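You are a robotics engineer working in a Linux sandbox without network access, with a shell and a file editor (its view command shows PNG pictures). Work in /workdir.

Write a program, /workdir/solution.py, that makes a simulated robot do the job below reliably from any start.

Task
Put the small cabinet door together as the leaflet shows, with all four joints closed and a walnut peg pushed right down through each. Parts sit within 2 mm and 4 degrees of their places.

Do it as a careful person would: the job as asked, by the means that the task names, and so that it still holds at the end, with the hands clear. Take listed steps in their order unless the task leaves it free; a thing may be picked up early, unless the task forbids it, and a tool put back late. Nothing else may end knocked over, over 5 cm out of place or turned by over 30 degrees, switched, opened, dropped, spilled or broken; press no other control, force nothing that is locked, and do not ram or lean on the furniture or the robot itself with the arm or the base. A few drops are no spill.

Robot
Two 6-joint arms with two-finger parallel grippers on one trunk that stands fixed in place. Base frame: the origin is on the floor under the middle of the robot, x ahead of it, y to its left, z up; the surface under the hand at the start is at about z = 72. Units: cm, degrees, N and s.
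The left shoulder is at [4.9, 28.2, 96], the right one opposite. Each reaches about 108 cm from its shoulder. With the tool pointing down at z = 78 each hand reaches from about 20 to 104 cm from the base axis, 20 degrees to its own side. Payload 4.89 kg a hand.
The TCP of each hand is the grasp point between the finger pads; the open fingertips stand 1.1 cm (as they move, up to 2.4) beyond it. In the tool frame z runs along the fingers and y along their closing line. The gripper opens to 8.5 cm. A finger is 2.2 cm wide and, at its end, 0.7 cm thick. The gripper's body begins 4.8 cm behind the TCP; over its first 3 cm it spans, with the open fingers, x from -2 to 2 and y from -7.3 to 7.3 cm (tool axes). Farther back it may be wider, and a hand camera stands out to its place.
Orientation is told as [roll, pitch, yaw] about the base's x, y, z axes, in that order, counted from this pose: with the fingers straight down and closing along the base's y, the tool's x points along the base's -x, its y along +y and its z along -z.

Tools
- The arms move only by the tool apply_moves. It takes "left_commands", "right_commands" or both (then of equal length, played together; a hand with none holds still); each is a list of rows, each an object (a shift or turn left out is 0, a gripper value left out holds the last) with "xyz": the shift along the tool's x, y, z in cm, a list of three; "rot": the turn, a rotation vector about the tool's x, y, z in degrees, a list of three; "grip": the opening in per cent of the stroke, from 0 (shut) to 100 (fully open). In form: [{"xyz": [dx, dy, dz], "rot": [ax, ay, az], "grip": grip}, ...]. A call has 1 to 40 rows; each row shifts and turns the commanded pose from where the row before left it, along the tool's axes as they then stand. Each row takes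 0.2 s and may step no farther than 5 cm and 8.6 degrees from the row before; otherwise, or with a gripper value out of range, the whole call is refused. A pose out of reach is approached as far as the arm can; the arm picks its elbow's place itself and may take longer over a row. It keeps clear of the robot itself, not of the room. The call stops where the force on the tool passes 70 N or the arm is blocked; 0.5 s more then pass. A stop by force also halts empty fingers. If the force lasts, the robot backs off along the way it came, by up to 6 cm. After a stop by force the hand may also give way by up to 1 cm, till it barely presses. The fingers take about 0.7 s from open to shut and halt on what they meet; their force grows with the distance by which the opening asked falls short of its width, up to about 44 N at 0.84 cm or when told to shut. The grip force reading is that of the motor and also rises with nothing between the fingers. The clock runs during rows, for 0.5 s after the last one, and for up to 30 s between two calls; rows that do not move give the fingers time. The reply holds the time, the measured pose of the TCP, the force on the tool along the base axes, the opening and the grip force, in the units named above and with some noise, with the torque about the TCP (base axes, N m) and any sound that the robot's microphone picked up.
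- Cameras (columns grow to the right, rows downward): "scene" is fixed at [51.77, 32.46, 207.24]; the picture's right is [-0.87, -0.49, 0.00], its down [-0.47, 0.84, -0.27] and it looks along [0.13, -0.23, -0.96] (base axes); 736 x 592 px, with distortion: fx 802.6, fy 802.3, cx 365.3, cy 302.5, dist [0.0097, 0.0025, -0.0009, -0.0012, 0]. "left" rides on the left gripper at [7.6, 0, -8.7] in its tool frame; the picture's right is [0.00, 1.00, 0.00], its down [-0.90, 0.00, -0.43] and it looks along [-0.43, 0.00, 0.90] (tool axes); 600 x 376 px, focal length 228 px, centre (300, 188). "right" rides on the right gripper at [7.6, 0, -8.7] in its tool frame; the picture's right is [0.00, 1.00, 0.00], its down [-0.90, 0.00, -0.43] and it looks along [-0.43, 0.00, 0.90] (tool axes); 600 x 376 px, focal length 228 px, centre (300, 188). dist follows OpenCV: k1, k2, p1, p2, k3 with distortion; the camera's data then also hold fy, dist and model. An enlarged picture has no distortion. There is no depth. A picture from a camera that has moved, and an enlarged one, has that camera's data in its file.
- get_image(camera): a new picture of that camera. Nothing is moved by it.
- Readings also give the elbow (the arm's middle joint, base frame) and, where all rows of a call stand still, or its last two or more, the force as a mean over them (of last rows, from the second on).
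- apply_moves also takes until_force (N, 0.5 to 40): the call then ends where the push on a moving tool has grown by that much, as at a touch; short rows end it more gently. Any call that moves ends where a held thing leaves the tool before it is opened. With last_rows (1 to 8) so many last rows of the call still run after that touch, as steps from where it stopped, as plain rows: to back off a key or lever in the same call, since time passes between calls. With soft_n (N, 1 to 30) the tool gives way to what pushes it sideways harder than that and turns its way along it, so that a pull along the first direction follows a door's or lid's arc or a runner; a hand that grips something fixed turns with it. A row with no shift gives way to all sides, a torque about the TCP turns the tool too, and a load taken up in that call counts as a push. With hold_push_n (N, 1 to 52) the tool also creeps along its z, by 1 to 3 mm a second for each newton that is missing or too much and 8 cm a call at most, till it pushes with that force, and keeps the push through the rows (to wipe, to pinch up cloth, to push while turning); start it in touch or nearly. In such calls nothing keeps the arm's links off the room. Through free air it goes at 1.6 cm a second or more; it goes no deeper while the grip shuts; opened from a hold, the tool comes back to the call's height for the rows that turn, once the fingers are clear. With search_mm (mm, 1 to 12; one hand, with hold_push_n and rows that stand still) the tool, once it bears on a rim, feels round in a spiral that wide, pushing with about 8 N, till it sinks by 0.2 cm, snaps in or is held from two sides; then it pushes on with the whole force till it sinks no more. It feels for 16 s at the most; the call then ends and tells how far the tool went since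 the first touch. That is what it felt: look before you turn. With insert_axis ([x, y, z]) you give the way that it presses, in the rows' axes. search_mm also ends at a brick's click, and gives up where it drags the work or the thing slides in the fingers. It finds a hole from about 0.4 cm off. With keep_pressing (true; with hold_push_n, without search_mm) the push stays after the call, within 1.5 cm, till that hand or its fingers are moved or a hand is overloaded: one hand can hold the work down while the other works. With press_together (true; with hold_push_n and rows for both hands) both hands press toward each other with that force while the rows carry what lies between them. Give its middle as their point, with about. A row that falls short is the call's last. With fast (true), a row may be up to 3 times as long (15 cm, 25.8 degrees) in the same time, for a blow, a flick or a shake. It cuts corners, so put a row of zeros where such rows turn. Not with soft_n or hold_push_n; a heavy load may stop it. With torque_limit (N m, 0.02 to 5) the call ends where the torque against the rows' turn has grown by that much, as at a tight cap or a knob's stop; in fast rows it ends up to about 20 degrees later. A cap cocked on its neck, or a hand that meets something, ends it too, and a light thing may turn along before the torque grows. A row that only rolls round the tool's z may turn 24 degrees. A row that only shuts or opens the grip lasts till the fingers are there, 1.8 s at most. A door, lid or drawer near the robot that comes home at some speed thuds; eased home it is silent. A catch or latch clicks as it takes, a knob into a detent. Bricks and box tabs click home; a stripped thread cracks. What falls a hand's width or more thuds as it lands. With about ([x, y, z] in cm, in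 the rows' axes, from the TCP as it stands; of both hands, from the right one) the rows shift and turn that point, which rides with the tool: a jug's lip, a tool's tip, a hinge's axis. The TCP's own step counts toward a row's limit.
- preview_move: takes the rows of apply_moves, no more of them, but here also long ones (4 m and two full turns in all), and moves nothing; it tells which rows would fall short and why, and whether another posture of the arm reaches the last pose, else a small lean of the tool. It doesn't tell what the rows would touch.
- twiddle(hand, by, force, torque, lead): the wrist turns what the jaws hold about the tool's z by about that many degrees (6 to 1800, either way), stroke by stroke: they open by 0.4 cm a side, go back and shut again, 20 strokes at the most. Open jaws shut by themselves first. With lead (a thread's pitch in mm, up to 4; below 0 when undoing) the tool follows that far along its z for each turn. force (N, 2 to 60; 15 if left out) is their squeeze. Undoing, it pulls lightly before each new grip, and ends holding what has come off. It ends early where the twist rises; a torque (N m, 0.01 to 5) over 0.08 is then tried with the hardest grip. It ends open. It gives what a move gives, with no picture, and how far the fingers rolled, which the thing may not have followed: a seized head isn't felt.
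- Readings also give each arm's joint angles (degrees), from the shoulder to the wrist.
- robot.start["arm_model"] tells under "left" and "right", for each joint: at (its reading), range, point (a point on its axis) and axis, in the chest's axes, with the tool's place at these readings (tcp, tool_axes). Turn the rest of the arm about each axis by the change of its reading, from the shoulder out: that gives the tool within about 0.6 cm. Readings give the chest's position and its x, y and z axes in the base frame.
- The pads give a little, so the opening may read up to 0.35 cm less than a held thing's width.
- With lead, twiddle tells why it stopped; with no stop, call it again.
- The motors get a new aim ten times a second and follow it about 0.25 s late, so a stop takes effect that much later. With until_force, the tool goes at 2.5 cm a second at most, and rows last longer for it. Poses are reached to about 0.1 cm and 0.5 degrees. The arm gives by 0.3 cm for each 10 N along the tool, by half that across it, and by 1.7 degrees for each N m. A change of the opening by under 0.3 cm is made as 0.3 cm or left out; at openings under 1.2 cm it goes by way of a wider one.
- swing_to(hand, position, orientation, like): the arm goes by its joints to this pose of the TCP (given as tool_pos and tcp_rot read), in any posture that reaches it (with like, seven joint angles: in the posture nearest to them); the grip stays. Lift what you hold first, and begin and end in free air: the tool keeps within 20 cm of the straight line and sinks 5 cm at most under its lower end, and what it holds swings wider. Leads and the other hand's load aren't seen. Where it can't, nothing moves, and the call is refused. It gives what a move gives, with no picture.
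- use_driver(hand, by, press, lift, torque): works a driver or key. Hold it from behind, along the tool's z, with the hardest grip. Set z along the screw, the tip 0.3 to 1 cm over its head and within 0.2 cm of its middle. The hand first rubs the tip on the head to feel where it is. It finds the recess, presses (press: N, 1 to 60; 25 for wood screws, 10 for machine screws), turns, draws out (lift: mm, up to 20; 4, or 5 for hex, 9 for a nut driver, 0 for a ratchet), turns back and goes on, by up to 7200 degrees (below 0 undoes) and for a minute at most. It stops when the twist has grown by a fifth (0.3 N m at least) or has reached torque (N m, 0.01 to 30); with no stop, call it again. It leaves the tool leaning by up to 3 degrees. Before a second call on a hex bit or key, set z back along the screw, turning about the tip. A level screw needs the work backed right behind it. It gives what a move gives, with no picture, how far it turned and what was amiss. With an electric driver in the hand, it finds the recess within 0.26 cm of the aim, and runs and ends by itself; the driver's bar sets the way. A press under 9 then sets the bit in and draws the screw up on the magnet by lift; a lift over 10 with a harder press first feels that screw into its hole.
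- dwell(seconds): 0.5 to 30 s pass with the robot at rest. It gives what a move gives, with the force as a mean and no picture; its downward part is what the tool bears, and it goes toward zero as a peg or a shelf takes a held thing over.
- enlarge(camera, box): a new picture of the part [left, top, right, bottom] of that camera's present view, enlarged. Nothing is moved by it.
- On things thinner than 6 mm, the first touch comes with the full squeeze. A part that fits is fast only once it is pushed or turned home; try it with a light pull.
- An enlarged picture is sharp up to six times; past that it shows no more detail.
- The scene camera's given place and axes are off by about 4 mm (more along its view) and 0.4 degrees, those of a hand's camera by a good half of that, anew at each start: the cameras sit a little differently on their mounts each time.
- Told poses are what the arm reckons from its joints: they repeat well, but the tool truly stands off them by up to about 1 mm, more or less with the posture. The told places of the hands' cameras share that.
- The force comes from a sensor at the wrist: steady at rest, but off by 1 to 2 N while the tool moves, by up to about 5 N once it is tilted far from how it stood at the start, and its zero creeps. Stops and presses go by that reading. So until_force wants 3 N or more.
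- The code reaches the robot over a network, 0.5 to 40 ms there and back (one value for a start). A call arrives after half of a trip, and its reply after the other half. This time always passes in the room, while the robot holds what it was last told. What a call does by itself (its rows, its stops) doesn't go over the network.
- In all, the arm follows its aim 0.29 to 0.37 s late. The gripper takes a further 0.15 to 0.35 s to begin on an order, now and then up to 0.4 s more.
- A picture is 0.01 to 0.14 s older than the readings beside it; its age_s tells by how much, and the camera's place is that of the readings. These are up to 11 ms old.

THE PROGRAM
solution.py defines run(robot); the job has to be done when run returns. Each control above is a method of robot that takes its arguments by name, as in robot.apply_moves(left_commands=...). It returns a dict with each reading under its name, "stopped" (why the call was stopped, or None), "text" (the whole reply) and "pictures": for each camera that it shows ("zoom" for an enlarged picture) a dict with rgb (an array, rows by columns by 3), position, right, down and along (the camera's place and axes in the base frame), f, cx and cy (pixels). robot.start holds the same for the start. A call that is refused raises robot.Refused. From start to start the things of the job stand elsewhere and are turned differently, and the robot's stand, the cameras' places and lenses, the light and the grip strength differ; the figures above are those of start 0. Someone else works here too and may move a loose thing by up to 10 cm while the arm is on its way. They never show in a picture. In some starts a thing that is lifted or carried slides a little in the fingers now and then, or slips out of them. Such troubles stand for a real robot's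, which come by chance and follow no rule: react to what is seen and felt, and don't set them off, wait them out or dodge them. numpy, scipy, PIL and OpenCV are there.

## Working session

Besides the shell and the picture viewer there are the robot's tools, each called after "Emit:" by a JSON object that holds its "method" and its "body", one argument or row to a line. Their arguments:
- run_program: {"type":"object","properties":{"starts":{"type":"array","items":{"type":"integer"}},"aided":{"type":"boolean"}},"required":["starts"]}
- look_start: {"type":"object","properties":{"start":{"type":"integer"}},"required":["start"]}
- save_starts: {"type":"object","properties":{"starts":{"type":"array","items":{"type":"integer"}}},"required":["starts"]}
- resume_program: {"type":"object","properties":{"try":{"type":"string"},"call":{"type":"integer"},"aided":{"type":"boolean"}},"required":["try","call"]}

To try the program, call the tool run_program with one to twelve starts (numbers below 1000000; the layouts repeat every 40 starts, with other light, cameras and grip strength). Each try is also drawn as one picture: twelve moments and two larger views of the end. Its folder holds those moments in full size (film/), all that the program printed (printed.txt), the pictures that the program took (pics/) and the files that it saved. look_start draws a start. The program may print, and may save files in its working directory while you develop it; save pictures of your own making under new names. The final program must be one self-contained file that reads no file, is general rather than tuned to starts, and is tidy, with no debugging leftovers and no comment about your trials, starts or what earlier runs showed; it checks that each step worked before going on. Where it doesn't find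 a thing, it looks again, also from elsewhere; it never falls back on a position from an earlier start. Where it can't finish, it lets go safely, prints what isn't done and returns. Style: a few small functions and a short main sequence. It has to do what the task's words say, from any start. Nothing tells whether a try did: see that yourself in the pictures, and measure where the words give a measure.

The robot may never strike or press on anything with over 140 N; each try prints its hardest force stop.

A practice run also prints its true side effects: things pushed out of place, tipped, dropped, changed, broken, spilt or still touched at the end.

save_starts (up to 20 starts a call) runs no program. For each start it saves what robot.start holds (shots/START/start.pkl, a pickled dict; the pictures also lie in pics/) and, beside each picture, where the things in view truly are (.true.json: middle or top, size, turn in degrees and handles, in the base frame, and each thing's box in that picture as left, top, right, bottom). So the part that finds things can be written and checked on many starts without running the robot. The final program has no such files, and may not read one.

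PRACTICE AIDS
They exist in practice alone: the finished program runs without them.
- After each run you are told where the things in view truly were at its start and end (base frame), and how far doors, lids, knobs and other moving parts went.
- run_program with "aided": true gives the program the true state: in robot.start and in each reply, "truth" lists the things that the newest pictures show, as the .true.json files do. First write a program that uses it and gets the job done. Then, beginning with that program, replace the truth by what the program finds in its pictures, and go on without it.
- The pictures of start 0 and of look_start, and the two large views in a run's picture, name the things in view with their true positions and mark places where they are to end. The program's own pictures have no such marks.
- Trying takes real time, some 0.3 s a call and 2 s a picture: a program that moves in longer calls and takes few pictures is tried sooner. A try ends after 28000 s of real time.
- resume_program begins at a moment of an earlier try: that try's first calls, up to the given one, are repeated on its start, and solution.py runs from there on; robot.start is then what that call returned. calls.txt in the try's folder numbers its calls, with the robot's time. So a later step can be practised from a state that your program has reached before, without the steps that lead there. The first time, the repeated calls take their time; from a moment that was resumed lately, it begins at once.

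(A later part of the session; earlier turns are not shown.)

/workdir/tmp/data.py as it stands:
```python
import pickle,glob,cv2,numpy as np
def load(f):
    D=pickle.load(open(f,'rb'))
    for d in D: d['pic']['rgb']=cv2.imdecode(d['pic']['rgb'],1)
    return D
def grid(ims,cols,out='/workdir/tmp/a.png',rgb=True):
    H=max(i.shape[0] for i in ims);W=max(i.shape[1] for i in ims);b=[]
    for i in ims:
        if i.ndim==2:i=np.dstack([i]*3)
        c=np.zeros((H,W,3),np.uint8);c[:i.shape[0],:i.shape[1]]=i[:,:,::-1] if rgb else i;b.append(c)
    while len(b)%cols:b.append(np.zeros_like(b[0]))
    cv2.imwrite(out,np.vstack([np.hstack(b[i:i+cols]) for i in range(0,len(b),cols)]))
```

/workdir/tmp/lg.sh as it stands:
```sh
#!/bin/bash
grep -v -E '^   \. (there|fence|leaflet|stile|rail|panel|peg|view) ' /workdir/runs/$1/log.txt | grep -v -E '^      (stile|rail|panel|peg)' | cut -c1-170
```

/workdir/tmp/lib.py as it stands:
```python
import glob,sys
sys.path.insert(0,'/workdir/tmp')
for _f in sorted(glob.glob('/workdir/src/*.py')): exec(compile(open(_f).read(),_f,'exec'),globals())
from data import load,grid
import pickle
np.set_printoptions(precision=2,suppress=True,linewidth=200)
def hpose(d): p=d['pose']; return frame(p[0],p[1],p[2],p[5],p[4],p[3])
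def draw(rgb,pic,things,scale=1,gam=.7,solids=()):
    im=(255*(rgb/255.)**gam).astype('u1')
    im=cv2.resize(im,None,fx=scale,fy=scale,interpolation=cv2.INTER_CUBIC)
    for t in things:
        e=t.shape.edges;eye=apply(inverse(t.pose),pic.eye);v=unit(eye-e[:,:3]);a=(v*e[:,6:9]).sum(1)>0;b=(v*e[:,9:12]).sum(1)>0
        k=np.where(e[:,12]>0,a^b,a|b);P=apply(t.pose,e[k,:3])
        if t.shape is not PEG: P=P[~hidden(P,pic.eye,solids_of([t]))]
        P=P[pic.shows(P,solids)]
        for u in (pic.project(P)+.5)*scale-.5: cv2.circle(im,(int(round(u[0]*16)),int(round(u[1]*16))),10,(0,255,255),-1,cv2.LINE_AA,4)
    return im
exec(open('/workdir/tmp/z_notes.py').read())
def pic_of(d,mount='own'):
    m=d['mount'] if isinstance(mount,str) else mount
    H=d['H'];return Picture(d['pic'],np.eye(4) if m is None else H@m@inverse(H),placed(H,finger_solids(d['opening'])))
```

```bash
cd /workdir; sort -n tmp/s0.txt tmp/s1.txt | awk '{print $1,$2,$10,$11}' | tr '\n' ';'; export OMP_NUM_THREADS=1; for s in 0 9 22 26; do echo == $s; python3 tmp/sim.py $s | tail -n +2| grep -E "DRAG|FETCH.*cost [1-9]|Setback" ; done
```

```text
0 OK 15} 3;1 OK 15} 3;2 OK 14} 3;3 OK 15} 3;4 OK 13} 3;5 OK 16} 4;6 OK 16} 3;7 OK 13} 2;8 OK 13} 3;9 OK 14} 3;10 OK 16} 3;11 OK 15} 3;12 OK 14} 3;13 OK 15} 3;14 OK 14} 3;15 OK 16} 3;16 OK 15} 3;17 OK 16} 3;18 OK 15} 3;19 OK 15} 3;20 OK 14} 3;21 OK 15} 3;22 OK 14} 3;23 OK 14} 3;24 OK 14} 3;25 OK 14} 3;26 OK 15} 3;27 OK 14} 3;28 OK 13} 2;29 OK 14} 3;30 OK 15} 3;31 OK 14} 3;32 OK 14} 3;33 OK 14} 3;34 OK 13} 3;35 OK 15} 3;36 OK 15} 3;37 OK 13} 2;38 OK 14} 3;39 OK 14} 2;40 OK 15} 3;41 OK 14} 3;42 OK 15} 3;43 OK 14} 3;44 OK 15} 3;45 OK 16} 3;46 OK 17} 3;47 OK 14} 3;48 OK 15} 3;49 OK 14} 3;50 OK 14} 3;51 OK 15} 3;52 OK 14} 3;53 OK 16} 3;54 OK 14} 3;55 OK 14} 3;56 OK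 14} 2;57 OK 17} 4;58 OK 15} 3;59 OK 15} 3;60 OK 15} 3;61 OK 14} 3;62 OK 14} 3;63 OK 15} 3;64 OK 13} 3;65 OK 14} 3;66 OK 16} 3;67 OK 13} 2;68 OK 14} 3;69 OK 14} 2;70 OK 16} 3;71 OK 15} 3;72 OK 14} 3;73 OK 15} 3;74 OK 15} 3;75 OK 16} 3;76 OK 17} 3;77 OK 16} 3;78 OK 16} 3;79 OK 14} 3;80 OK 15} 3;81 OK 15} 3;82 OK 15} 3;83 OK 15} 3;84 OK 15} 3;85 OK 14} 3;86 OK 14} 3;87 OK 15} 3;88 OK 14} 3;89 OK 14} 3;90 OK 15} 3;91 OK 16} 3;92 OK 14} 3;93 OK 14} 3;94 OK 13} 2;95 OK 16} 3;96 OK 13} 2;97 OK 13} 2;98 OK 14} 3;99 OK 15} 3;100 OK 14} 3;101 OK 15} 3;102 OK 15} 3;103 OK 15} 3;104 OK 14} 3;105 OK 16} 3;106 OK 15} 3;107 OK 16} 3;108 OK 16} 3;109 OK 14} 3;110 OK 14} 3;111 OK 15} 3;112 OK 14} 3;113 OK 15} 3;114 OK 14} 3;115 OK 14} 3;116 OK 14} 3;117 OK 15} 3;118 OK 14} 3;119 OK 13} 3;120 OK 16} 3;121 OK 14} 3;122 OK 14} 3;123 OK 15} 3;124 OK 13} 3;125 OK 14} 3;126 OK 15} 3;127 OK 13} 2;128 OK 16} 3;129 OK 14} 2;130 OK 15} 3;131 OK 16} 3;132 OK 17} 3;133 OK 14} 3;134 OK 14} 2;135 OK 16} 3;136 OK 15} 3;137 OK 18} 3;138 OK 16} 3;139 OK 15} 3;140 OK 15} 3;141 OK 16} 3;142 OK 15} 3;143 OK 15} 3;144 OK 14} 3;145 OK 15} 3;146 OK 14} 2;147 OK 15} 3;148 OK 14} 3;149 OK 13} 3;== 0
   . DRAG rail left -33 [101.9   8.5] [-2.33  8.69]
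   . FETCH rail left cost 3.12 [99.57 17.19] -> [85.68 12.19]
   . FETCH peg left cost 2.0 [69.9 -7.6] -> [90.89  6.94]
== 9
   . DRAG rail left -15 [98.  28.2] [-16.42   4.4 ]
   . FETCH rail left cost 1.5 [70.7 38. ] -> [ 80.5 -15.1]
   . FETCH peg right cost 2.0 [ 80.3 -24.2] -> [87.86  4.12]
== 22
   . FETCH stile right cost 1.5 [77.5  7.1] -> [89.32  3.47]
   . FETCH rail left cost 1.5 [80.82 24.67] -> [92.71 13.65]
   . DRAG panel left -47 [109.5  19.9] [-14.72   8.5 ]
   . FETCH peg left cost 4.17 [70.4 -1.8] -> [97.94  8.43]
   . FETCH peg left cost 4.17 [ 74.8 -25.9] -> [92.85 13.51]
== 26
   . FETCH peg right cost 2.0 [95.7 -9.7] -> [ 79.52 -10.93]
   . FETCH peg right cost 2.0 [ 92.3 -15.9] -> [88.09  0.5 ]
   . FETCH peg right cost 6.0 [106.  -16.7] -> [ 88.57 -31.9 ]
   . FETCH peg right cost 4.17 [ 88.57 -31.9 ] -> [80.84 19.68]
```

Emit:
{"method": "run_program", "body": {
  "starts": [22,0,26,9],
  "aided": true
}}

```text
start 22: the program ran to its end; ended at 909 s after 412 calls; force stops 0; side effects: none; picture: runs/016_start22/film.png
truly, at the start (base frame, cm): door stile middle [77.5, 7.1, 72.9], turned -56.0 degrees; door rail middle [89.1, 30.9, 72.9], turned -129.0 degrees; door rail middle [87.2, 20.0, 72.9], turned -111.0 degrees; raised panel middle [109.5, 19.9, 72.9], turned 55.0 degrees; door stile middle [55.0, -7.5, 72.9], turned 16.0 degrees; walnut peg middle [70.4, -1.8, 73.6], turned 82.0 degrees; walnut peg middle [78.3, -22.5, 73.6], turned 37.0 degrees; walnut peg middle [69.9, -24.4, 73.6], turned 50.0 degrees; walnut peg middle [74.8, -25.9, 73.6], turned -21.0 degrees; peg block middle [69.3, -17.0, 72.9], turned -135.0 degrees
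truly, at the end (base frame, cm): door stile middle [90.8, 0.9, 72.9], turned -135.0 degrees; door rail middle [81.1, -3.1, 72.9], turned 45.0 degrees; door rail middle [94.7, 10.5, 72.9], turned -135.0 degrees; raised panel middle [87.9, 3.6, 72.9], turned 46.0 degrees; door stile middle [85.1, 6.5, 72.9], turned 45.0 degrees; walnut peg middle [97.3, 7.9, 73.9], turned 111.0 degrees; walnut peg middle [83.7, -5.6, 73.9], turned 68.0 degrees; walnut peg middle [78.6, -0.6, 73.9], turned 80.0 degrees; walnut peg middle [92.1, 13.0, 73.9], turned 11.0 degrees; peg block middle [69.3, -17.0, 72.9], turned -135.0 degrees
Setback: the panel is not where it was
Setback: the panel is not where it was
Setback: a peg is not right down
The door is together and pegged.
cpu 46.131236381 pictures 99 time 909.4

start 0: the program ran to its end; ended at 693 s after 329 calls; force stops 0; side effects: none; picture: runs/016_start0/film.png
truly, at the start (base frame, cm): door stile middle [84.4, 4.4, 72.9], turned -139.0 degrees; door rail middle [101.9, 8.5, 72.9], turned -65.0 degrees; door rail middle [71.9, 4.6, 72.9], turned 121.0 degrees; raised panel middle [88.6, 26.5, 72.9], turned -46.0 degrees; door stile middle [47.0, -1.2, 72.9], turned 28.0 degrees; walnut peg middle [69.9, -7.6, 73.6], turned -68.0 degrees; walnut peg middle [68.1, -2.0, 73.6], turned -141.0 degrees; walnut peg middle [58.8, -7.8, 73.6], turned 1.0 degrees; walnut peg middle [62.3, -3.7, 73.6], turned -121.0 degrees; peg block middle [62.2, -17.0, 72.9], turned -135.0 degrees; cabinet door leaflet middle [98.5, -21.1, 85.3], turned -135.0 degrees
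truly, at the end (base frame, cm): door stile middle [84.3, 1.4, 72.9], turned -135.0 degrees; door rail middle [88.2, 11.0, 72.9], turned -135.0 degrees; door rail middle [74.6, -2.5, 72.9], turned 45.0 degrees; raised panel middle [81.4, 4.3, 72.9], turned 45.0 degrees; door stile middle [78.6, 7.1, 72.9], turned 45.0 degrees; walnut peg middle [90.8, 8.5, 73.9], turned -39.0 degrees; walnut peg middle [85.6, 13.5, 73.9], turned -109.0 degrees; walnut peg middle [72.1, 0.0, 73.9], turned 0.0 degrees; walnut peg middle [77.3, -5.1, 73.9], turned -121.0 degrees; peg block middle [62.2, -17.0, 72.9], turned -135.0 degrees
The door is together and pegged.
cpu 27.586326274 pictures 64 time 693.3

start 26: the program ran to its end; ended at 853 s after 413 calls; force stops 0; side effects: none; picture: runs/016_start26/film.png
truly, at the start (base frame, cm): door stile middle [81.6, 24.3, 72.9], turned 33.0 degrees; door rail middle [64.0, 16.0, 72.9], turned 39.0 degrees; door rail middle [65.8, 46.9, 72.9], turned 51.0 degrees; raised panel middle [86.0, 53.0, 72.9], turned 132.0 degrees; door stile middle [69.5, -4.8, 72.9], turned 137.0 degrees; walnut peg middle [95.7, -9.7, 73.6], turned -2.0 degrees; walnut peg middle [91.1, -20.5, 73.6], turned 67.0 degrees; walnut peg middle [106.0, -16.7, 73.6], turned 134.0 degrees; walnut peg middle [92.3, -15.9, 73.6], turned -24.0 degrees; peg block middle [86.0, -18.0, 72.9], turned -90.0 degrees
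truly, at the end (base frame, cm): door stile middle [88.6, 10.2, 72.9], turned -90.0 degrees; door rail middle [84.6, 19.8, 72.9], turned -90.0 degrees; door rail middle [84.6, 0.6, 72.9], turned 90.0 degrees; raised panel middle [84.5, 10.2, 72.9], turned 90.0 degrees; door stile middle [80.6, 10.2, 72.9], turned 90.0 degrees; walnut peg middle [88.2, 19.8, 73.9], turned 28.0 degrees; walnut peg middle [80.9, 0.6, 73.9], turned 99.0 degrees; walnut peg middle [81.0, 19.8, 73.9], turned 165.0 degrees; walnut peg middle [88.2, 0.6, 73.9], turned 8.0 degrees
Setback: a peg is not right down
Setback: a peg is not right down
Setback: a peg is not right down
The door is together and pegged.
cpu 39.044519212000004 pictures 96 time 852.6

start 9: the program ran to its end; ended at 897 s after 422 calls; force stops 0; side effects: none; picture: runs/016_start9/film.png
truly, at the start (base frame, cm): door stile middle [83.8, 18.0, 72.9], turned -177.0 degrees; door rail middle [98.0, 28.2, 72.9], turned -5.0 degrees; door rail middle [70.7, 38.0, 72.9], turned 44.0 degrees; raised panel middle [78.2, 5.0, 72.9], turned -151.0 degrees; door stile middle [76.7, -14.9, 72.9], turned 8.0 degrees; walnut peg middle [95.8, -28.3, 73.6], turned -146.0 degrees; walnut peg middle [80.3, -24.2, 73.6], turned 126.0 degrees; walnut peg middle [92.6, -29.4, 73.6], turned 86.0 degrees; walnut peg middle [72.1, -43.8, 73.6], turned 54.0 degrees
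truly, at the end (base frame, cm): door stile middle [80.6, -4.9, 72.9], turned 90.0 degrees; door rail middle [84.6, 4.7, 72.9], turned -90.0 degrees; door rail middle [84.5, -14.5, 72.9], turned 90.0 degrees; raised panel middle [84.5, -5.0, 72.9], turned 90.0 degrees; door stile middle [88.6, -4.9, 72.9], turned -90.0 degrees; walnut peg middle [80.9, -14.5, 73.9], turned -146.0 degrees; walnut peg middle [88.2, 4.7, 73.9], turned 156.0 degrees; walnut peg middle [88.1, -14.5, 73.9], turned 85.0 degrees; walnut peg middle [81.0, 4.7, 73.9], turned 83.0 degrees
Setback: the rail is not where it was
Setback: a peg is not right down
Setback: a peg is not right down
The door is together and pegged.
cpu 44.454878054 pictures 98 time 896.7
```

```bash
cd /workdir; tmp/lg.sh 016_start22 | grep -v -E "track|settled|took" | cut -c1-150; for s in 26 9; do echo == $s; tmp/lg.sh 016_start$s | grep -E "DRAG|dragged|Setback|PEG|FETCH peg|sunk|pressed|held peg|TEXT|REACH"; done
```

```text
SURVEY fence [93.2 -1.2] -135.03 leaflet [-11.73  11.87   1.68]
   . mount stile [-0.22 -0.19  0.43  0.24 -0.09  0.1   0.03 -0.19  0.16] 0.26
   . mount stile [ 0.   -0.14  0.32  0.1   0.19 -0.01 -0.07 -0.07  0.17] 0.29
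SURVEY fence [93.08 -1.4 ] -134.89 leaflet [-13.01  12.02   1.74]
   . SLOT first stile 108.2
   . FETCH rail left cost 0.0 [87.06 19.89] -> [80.16 24.17]
   . held rail 0.82 [-0.16 -0.06 -0.01] [ 0.06  0.02 -0.01] 27
   . held rail 0.83 [-0.09 -0.06 -0.11] [-0.19 -0.01 -0.  ] 27
   . FETCH stile right cost 1.5 [77.46  6.98] -> [88.69  2.97]
   . held stile 0.9 [ 0.02 -0.08  0.03] [-0.    0.08  0.03] 29
   . held stile 0.92 [ 0.01 -0.08  0.06] [-0.    0.11  0.03] 29
   DOOR [0. 0. 0.] [ 0.17  3.03 -0.  ]
      STOP left stopped in row 38 (left hand): the force on the tool changed by as muc [88.59  2.83 73.74] [-1.6  2.8  0.1]
   . pushed first stile left -10 [-0.56  0.   -0.01] [-1.6  2.8  0.1]
   DOOR [ 0.17 -0.01 -0.05]
   . SLOT left rail 213.3
   . groove {0: np.float32(-0.11659974), 180: np.float32(0.7591794)}
   . FETCH rail left cost 0.35 [80.22 24.24] -> [91.95 13.05]
   . held rail 0.78 [ 0.18 -0.07 -0.  ] [ 0.09 -0.01  0.02] 35
   . held rail 0.83 [ 0.26 -0.06 -0.08] [ 0.77 -0.02  0.01] 35
   DOOR [ 0.16  0.04 -0.05] [-0.04  3.89  0.05]
   . slid left rail left 1.5 [-0.29  0.1   0.09] [-8.8  9.2  1.3]
   DOOR [ 0.16  0.04 -0.02] [-0.   -0.03  0.04]
   . SLOT right rail 274.8
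   . groove {0: np.float32(-0.06080108), 180: np.float32(1.0198973)}
   . FETCH rail left cost 0.0 [89.06 30.72] -> [78.43 -0.59]
   . held rail 0.82 [ 0.14 -0.05 -0.  ] [-0.01 -0.    0.03] 41
   . held rail 0.82 [ 0.2  -0.05 -0.08] [-0.6   0.02  0.03] 41
   DOOR [ 0.16  0.05 -0.01] [-0.01 -0.02  0.03] [0.03 3.86 0.25]
      STOP left stopped in row 24 (left hand): the force on the tool changed by as muc [81.11 -3.26 74.58] [-0.6  1.3  0.7]
   . slid right rail left 0.0 [-0.34 -0.   -0.01] [-0.6  1.3  0.7]
   DOOR [ 0.05 -0.02  0.05] [-0.05 -0.03 -0.12] [ 0.01  0.02 -0.21]
   . SLOT panel 359.6
   . DRAG panel left -47 [109.36  19.75] [-14.72   8.5 ]
   . dragged [ 0.6  6.6 -2.2] [ 0.06  0.14 -0.31]
Setback: the panel is not where it was
   DOOR [ 0.2  -0.02  0.05] [-0.04 -0.05 -0.05] [ 0.01  0.   -0.19]
SURVEY fence [93.12 -1.43] -134.99 leaflet [-13.03  11.97   1.76]
   . SLOT panel 433.3
   . DRAG panel left -15 [101.6   24.95] [-16.42   4.4 ]
   . dragged [ 0.8  1.8 -0.3] [-0.02  0.16 -0.43]
Setback: the panel is not where it was
   DOOR [ 0.24 -0.04  0.23] [-0.06 -0.03 -0.15] [ 0.    0.05 -0.18]
SURVEY fence [93.13 -1.42] -134.97 leaflet [-13.01  11.98   1.79]
   . SLOT panel 511.2
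   . FETCH panel left cost 4.25 [98.7  25.86] -> [81.43  9.85]
   . held panel 0.82 [ 0.04 -0.05 -0.02] [-0.04 -0.12 -0.11] 72
   . held panel 0.83 [ 0.05 -0.05 -0.02] [-0.04 -0.2  -0.11] 72
   DOOR [ 0.25 -0.04  0.14] [-0.04 -0.04 -0.41] [ 0.01 -0.01 -0.16] [-0.03  9.04 -0.25]
   . slid panel left 0.0 [-0.03 -0.05  0.  ] [-0.4  0.1  0.3]
   . pushed panel left 0 [ 0.08 -0.05  0.12] [-1.2  0.5  0.4]
   DOOR [ 0.25 -0.05 -0.01] [-0.03 -0.02 -0.23] [ 0.01 -0.    0.04] [ 0.04 -0.04  0.66]
   . SLOT second stile 601.2
   . FETCH stile left cost 0.0 [54.92 -7.5 ] -> [82.23  9.11]
   . held stile 0.81 [-0.01 -0.04  0.01] [ 0.01 -0.03  0.06] 76
   . held stile 0.79 [ 0.   -0.04  0.06] [ 0.01 -0.    0.08] 76
   DOOR [ 0.29 -0.04  0.07] [-0.03 -0.02 -0.36] [ 0.   -0.03  0.05] [ 0.04 -0.04  0.57] [-0.12  3.92  0.1 ]
   . slid second stile left 2.0 [-0.01 -0.   -0.03] [-1.  -0.3  0.7]
      STOP left stopped in row 27 (left hand): the force on the tool changed by as muc [82.9   8.26 73.55] [-1.8  1.4  1.5]
   . pushed second stile left 0 [-0.7  -0.08 -0.11] [-1.8  1.4  1.5]
   DOOR [ 0.27 -0.07 -0.08] [ 0.01  0.02 -0.21] [-0.01 -0.07  0.  ] [ 0.04 -0.12  0.6 ] [ 0.02 -0.05  0.06]
   . PEG 0 675.2
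   . FETCH peg left cost 4.17 [70.3  -1.84] -> [97.13  7.76]
   . held peg 0.88 [-0.05 -0.05 -0.02] [ 0.07 -0.01  0.  ] 80
   . held peg 0.88 [-0.   -0.04 -0.09] [0.06 0.47 0.  ] 80
   . hole 0.92 [ 0.02 -0.01 -0.01]
   . sunk [ 0.05  0.06 -0.06] [0.  3.7 3.5]
      STOP left stopped in row 29 (left hand): the force on the tool changed by as muc [96.17  7.71 77.6 ] [0.1 3.5 1.3]
   . pressed True -0.07 [0.1 3.5 1.3]
   . PEG 1 716.9
   . FETCH peg right cost 0.0 [ 78.24 -22.62] -> [83.55 -5.8 ]
   . held peg 0.81 [ 0.02 -0.08  0.  ] [ 0.06  0.07 -0.  ] 82
   . held peg 0.8 [ 0.04 -0.07 -0.05] [0.05 0.74 0.01] 82
   . hole 0.9 [-0.27  0.09  0.02]
   . sunk [0.06 0.04 0.  ] [-1.2 -1.   5.4]
      STOP right stopped in row 25 (right hand): the force on the tool changed by as mu [83.59 -5.81 77.95] [ 0.  -0.9  1.3]
   . pressed True 0.06 [ 0.  -0.9  1.3]
   . PEG 2 761.7
   . FETCH peg right cost 0.0 [ 69.97 -24.43] -> [78.49 -0.76]
   . held peg 0.81 [ 0.   -0.06  0.  ] [ 0.09  0.06 -0.  ] 84
   . held peg 0.83 [ 0.02 -0.06 -0.05] [ 0.11  0.97 -0.  ] 84
   . hole 0.89 [ 0.21 -0.    0.01]
      STOP right stopped in row 24 (right hand): the force on the tool changed by as mu [78.61 -0.52 76.74] [ 0.6 -0.3  0.4]
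   . sunk [0.01 0.05 0.  ] [ 0.6 -0.3  0.4]
      STOP right stopped in row 27 (right hand): the force on the tool changed by as mu [78.56 -0.73 77.97] [ 0.2 -0.7  1.9]
   . pressed True 0.08 [ 0.2 -0.7  1.9]
   . PEG 3 798.4
   . FETCH peg left cost 4.17 [ 74.85 -25.95] -> [92.07 12.82]
   . held peg 0.77 [-0.02 -0.07 -0.03] [ 0.01 -0.02 -0.  ] 86
   . held peg 0.8 [ 0.02 -0.06 -0.08] [ 0.02  0.2  -0.  ] 86
   . hole 0.9 [-0.03  0.06 -0.  ]
   . sunk [ 0.    0.02 -0.05] [0.3 3.9 2.4]
   . pressed False -0.05 [0.4 3.4 7.2]
Setback: a peg is not right down
   DOOR [ 0.23 -0.05 -0.04] [ 0.02 -0.   -0.07] [ 0.01 -0.05  0.06] [ 0.08 -0.11  0.51] [0.03 0.01 0.14]
SURVEY fence [93.12 -1.43] -134.9 leaflet [-13.02  11.98   1.74]
   DOOR [ 0.21 -0.06 -0.04] [ 0.03 -0.03 -0.04] [-0.01 -0.06 -0.02] [ 0.07 -0.09  0.57] [0.02 0.   0.08]
The door is together and pegged.
== 26
   . PEG 0 464.2
   . FETCH peg right cost 2.0 [95.71 -9.58] -> [ 79.52 -10.86]
   . held peg 0.61 [ 0.08 -0.01 -0.01] [0.03 0.01 0.  ] 51
   . held peg 0.58 [ 0.12 -0.01 -0.07] [0.02 0.39 0.  ] 51
   . FETCH peg left cost 0.0 [ 79.46 -10.82] -> [88.24 19.92]
   . held peg 0.66 [0.05 0.11 0.  ] [0.02 0.03 0.  ] 53
   . held peg 0.68 [ 0.09  0.12 -0.09] [0.01 1.26 0.  ] 53
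   . sunk [ 0.04 -0.01 -0.02] [-1.5 -0.2  6.1]
   . pressed False -0.04 [-2.2  0.6 10.7]
Setback: a peg is not right down
   . PEG 1 578.1
   . FETCH peg right cost 2.0 [ 92.27 -15.85] -> [88.19  0.71]
   . held peg 0.71 [ 0.02  0.06 -0.01] [-0.06 -0.03 -0.  ] 66
   . held peg 0.67 [ 0.03  0.06 -0.01] [-0.05 -0.27  0.02] 66
   . sunk [ 0.03  0.03 -0.01] [0.5 0.6 5.6]
   . pressed True 0.12 [1.  0.6 2.8]
   . pressed False 0.02 [-4.5 -0.7 27.7]
Setback: a peg is not right down
   . PEG 2 672.8
   . FETCH peg right cost 0.0 [ 91.15 -20.48] -> [80.98  0.71]
   . held peg 0.69 [0.09 0.07 0.  ] [-0.04  0.04  0.  ] 79
   . held peg 0.63 [ 0.12  0.08 -0.03] [-0.04  0.46  0.01] 79
   . sunk [-0.02  0.03  0.  ] [0.6 0.1 0.5]
   . pressed True 0.03 [-0.4  0.   1.3]
   . PEG 3 716.6
   . FETCH peg right cost 6.0 [106.09 -16.66] -> [ 88.5  -31.87]
   . held peg 0.76 [ 0.    0.01 -0.03] [-0.02 -0.03 -0.  ] 81
   . held peg 0.73 [ 0.45 -0.01 -0.8 ] [ 0.15 10.89 -0.01] 81
   . FETCH peg right cost 4.17 [ 88.47 -31.89] -> [81.04 19.91]
   . held peg 0.68 [ 0.04  0.1  -0.01] [-0.06 -0.01  0.  ] 83
   . held peg 0.68 [ 0.05  0.1  -0.03] [-0.08 -0.12  0.  ] 83
   . sunk [ 0.03  0.03 -0.  ] [0.7 0.7 5.6]
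   . pressed True 0.19 [1.2 1.2 2.3]
   . pressed False 0.1 [-2.7 -1.9 28.3]
Setback: a peg is not right down
== 9
   . DRAG rail left -15 [98.12 28.27] [-16.42   4.4 ]
   . dragged [ 4.2 -1.2  9. ] [ 0.3  -0.25 -0.01]
Setback: the rail is not where it was
   . PEG 0 623.2
   . FETCH peg right cost 2.0 [ 80.29 -24.1 ] -> [88.09  4.74]
   . held peg 0.63 [ 0.05  0.11 -0.01] [-0.09 -0.01  0.  ] 68
   . held peg 0.58 [ 0.07  0.12 -0.03] [-0.02 -0.11 -0.  ] 68
   . sunk [ 0.04 -0.06 -0.  ] [-1.5 -0.6  5.1]
   . pressed True 0.16 [-0.5 -0.4  1.1]
   . pressed False 0.09 [-4.4 -2.2 28.3]
Setback: a peg is not right down
   . PEG 1 712.2
   . FETCH peg right cost 0.0 [ 92.57 -29.41] -> [ 88.14 -14.48]
   . held peg 0.74 [0.06 0.07 0.  ] [0.11 0.07 0.  ] 81
   . held peg 0.68 [ 0.09  0.08 -0.03] [ 0.06  0.9  -0.  ] 81
   . sunk [-0.04  0.04 -0.02] [-1.4 -0.2  4. ]
   . pressed True 0.09 [-0.5  1.   2.8]
   . PEG 2 755.7
   . FETCH peg right cost 0.0 [ 95.76 -28.36] -> [ 80.93 -14.42]
   . held peg 0.57 [0.   0.07 0.  ] [0.01 0.02 0.  ] 83
   . held peg 0.67 [ 0.12  0.11 -0.18] [ 0.01  1.23 -0.  ] 83
   . sunk [-0.04 -0.06 -0.05] [-0.7  0.1  3.8]
   . pressed True 0.09 [-0.7 -0.2  2. ]
   . PEG 3 794.0
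   . FETCH peg right cost 0.0 [ 71.96 -43.81] -> [80.93  4.78]
   . held peg 0.68 [0.07 0.13 0.  ] [-0.01  0.01 -0.  ] 85
   . held peg 0.61 [ 0.15  0.12 -0.12] [-0.01  0.65  0.  ] 85
   . sunk [0.01 0.08 0.  ] [-1.4 -1.1  6.1]
   . pressed True 0.1 [-1.2  0.   2.7]
   . pressed False 0.03 [-7.2 -1.3 33. ]
Setback: a peg is not right down
```

```bash
cd /workdir; tmp/lg.sh 016_start9 | grep -A12 DRAG | head -40; grep -A14 "SURVEY" runs/016_start9/log.txt | grep rail;  tmp/lg.sh 016_start0 | grep -A8 DRAG;  grep -A12 "SURVEY" runs/016_start22/log.txt | grep "  panel"; cat > tmp/v.py <<'E'
from lib import *
D=load(f'runs/{sys.argv[1]}/data.pkl')
ims=[]
for i in map(int,sys.argv[2:]):
    im=(255*(D[i]['pic']['rgb']/255.)**.7).astype('u1').copy();cv2.putText(im,f"{i} t={D[i]['time']}",(5,20),0,.6,(255,0,0),2);ims.append(im)
grid(ims,min(3,len(ims)))
E
python3 - <<'E'
import sys;sys.path.insert(0,'tmp')
from lib import *
for r in ('016_start22','016_start9'):
    D=load(f'runs/{r}/data.pkl');print(r,[(i,round(d['time'])) for i,d in enumerate(D) if 200<d['time']<520])
E
```

```text
   . DRAG rail left -15 [98.12 28.27] [-16.42   4.4 ]
   . track rail 0.88 [-0.02 -0.01 -0.06]
   . dragged [ 4.2 -1.2  9. ] [ 0.3  -0.25 -0.01]
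   . track rail 0.87 [-0.21 -0.04  0.14]
   . FETCH rail left cost 0.0 [81.77 32.4 ] -> [80.72  4.57]
   . track rail 0.9 [-0.03 -0.04 -0.16]
   . settled [-0.04 -0.07  0.03] -0.02
   . took rail 3.81
   . held rail 0.81 [0.06 0.1  0.  ] [ 0.05 -0.   -0.  ] 36
   . held rail 0.81 [ 0.09  0.1  -0.02] [ 1.05  0.02 -0.01] 36
   . track stile 0.79 [0.   0.11 0.05]
   . track rail 0.89 [ 0.   -0.03 -0.36]
   . track stile 0.94 [-0.05  0.11  0.01]
      rail [70.89 38.31 72.9 ] 44 [0.19 0.31 0.   0.01]
      rail [98.5  28.37 72.9 ] 173 [ 0.5   0.17  0.   -1.67]
      rail [70.7  38.02 72.9 ] 44 [-0.    0.02  0.   -0.29]
      rail [98.05 28.21 72.9 ] 175 [ 0.05  0.01  0.   -0.22]
      rail [67.53 32.94 72.9 ] 44 [0.03 0.04 0.   0.29]
   . SLOT right rail 357.6
   . track rail 0.81 [-0.   -0.05  0.25]
   . there rail [1. 1. 1. 1. 1. 1. 1. 1.]
   . track rail 0.87 [-0.    0.07 -0.01]
   . there rail [1. 1. 1. 1. 1. 1. 1. 1.]
   . track rail 0.91 [ 0.02 -0.01  0.  ]
   . there rail [1. 1. 1. 1.]
   . track rail 0.92 [-0.    0.02  0.04]
   . there rail [1. 1. 1. 1.]
   . DRAG rail left -33 [101.94   8.52] [-2.33  8.69]
   . track rail 0.84 [-0.06  0.04 -0.01]
   . dragged [-0.3 -2.6  6.8] [ 0.02 -0.15 -0.04]
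   . track rail 0.87 [-0.19 -0.15  0.2 ]
   . FETCH rail left cost 3.12 [99.43 17.24] -> [85.37 13.61]
   . track rail 0.78 [-0.    0.02 -0.04]
   . settled [0.02 0.01 0.02] 0.03
   . took rail 3.8
   . held rail 0.76 [-0.12  0.08  0.07] [-0.02  0.02 -0.05] 38
      panel [109.48  19.73  72.9 ] 55 [-0.02 -0.17  0.    0.21]
      panel [109.36  19.75  72.9 ] 56 [-0.14 -0.15  0.    0.62]
      panel [101.6   24.95  72.9 ] 65 [-0.1  -0.15  0.   -0.26]
      panel [98.7  25.86 72.9 ] 62 [-0.1  -0.14  0.    0.03]
016_start22 [(31, 213), (32, 216), (33, 224), (34, 228), (35, 242), (36, 250), (37, 275), (38, 279), (39, 286), (40, 291), (41, 310), (42, 319), (43, 322), (44, 360), (45, 371), (46, 393), (47, 399), (48, 403), (49, 405), (50, 409), (51, 411), (52, 414), (53, 422), (54, 424), (55, 427), (56, 430), (57, 433), (58, 450), (59, 471), (60, 477), (61, 481), (62, 483), (63, 487), (64, 489), (65, 492), (66, 500), (67, 502), (68, 505), (69, 508), (70, 511)]
016_start9 [(31, 205), (32, 216), (33, 218), (34, 238), (35, 242), (36, 261), (37, 269), (38, 272), (39, 297), (40, 303), (41, 310), (42, 321), (43, 328), (44, 331), (45, 333), (46, 336), (47, 339), (48, 347), (49, 349), (50, 352), (51, 355), (52, 358), (53, 376), (54, 383), (55, 387), (56, 405), (57, 418), (58, 447), (59, 458), (60, 472), (61, 486)]
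```

```bash
cd /workdir; python3 tmp/v.py 016_start22 45 46 58 59 ; grep -n -A8 DRAG runs/016_start22/log.txt
```

```text
146:   . DRAG panel left -47 [109.36  19.75] [-14.72   8.5 ]
147-   . track panel 0.86 [-0.08  0.06 -0.03]
148-   . there panel [1. 1. 1. 1. 1. 1. 1. 1.]
149-   . dragged [ 0.6  6.6 -2.2] [ 0.06  0.14 -0.31]
150-   . track panel 0.27 [ 0.52 -1.71  8.63]
151-Setback: the panel is not where it was
152-   . track stile 0.84 [ 0.15 -0.01  0.  ]
153-   . there stile [1. 1.]
154-   . track rail 0.88 [0.16 0.01 0.07]
--
177:   . DRAG panel left -15 [101.6   24.95] [-16.42   4.4 ]
178-   . track panel 0.9 [-0.03  0.   -0.01]
179-   . there panel [1.   0.86 1.   1.   1.   0.54 1.   1.  ]
180-   . dragged [ 0.8  1.8 -0.3] [-0.02  0.16 -0.43]
181-   . track panel 0.04 [0.16 1.36 4.67]
182-Setback: the panel is not where it was
183-   . track stile 0.94 [0.02 0.03 0.08]
184-   . there stile [1. 1.]
185-   . track rail 0.92 [ 0.01 -0.01 -0.02]
```

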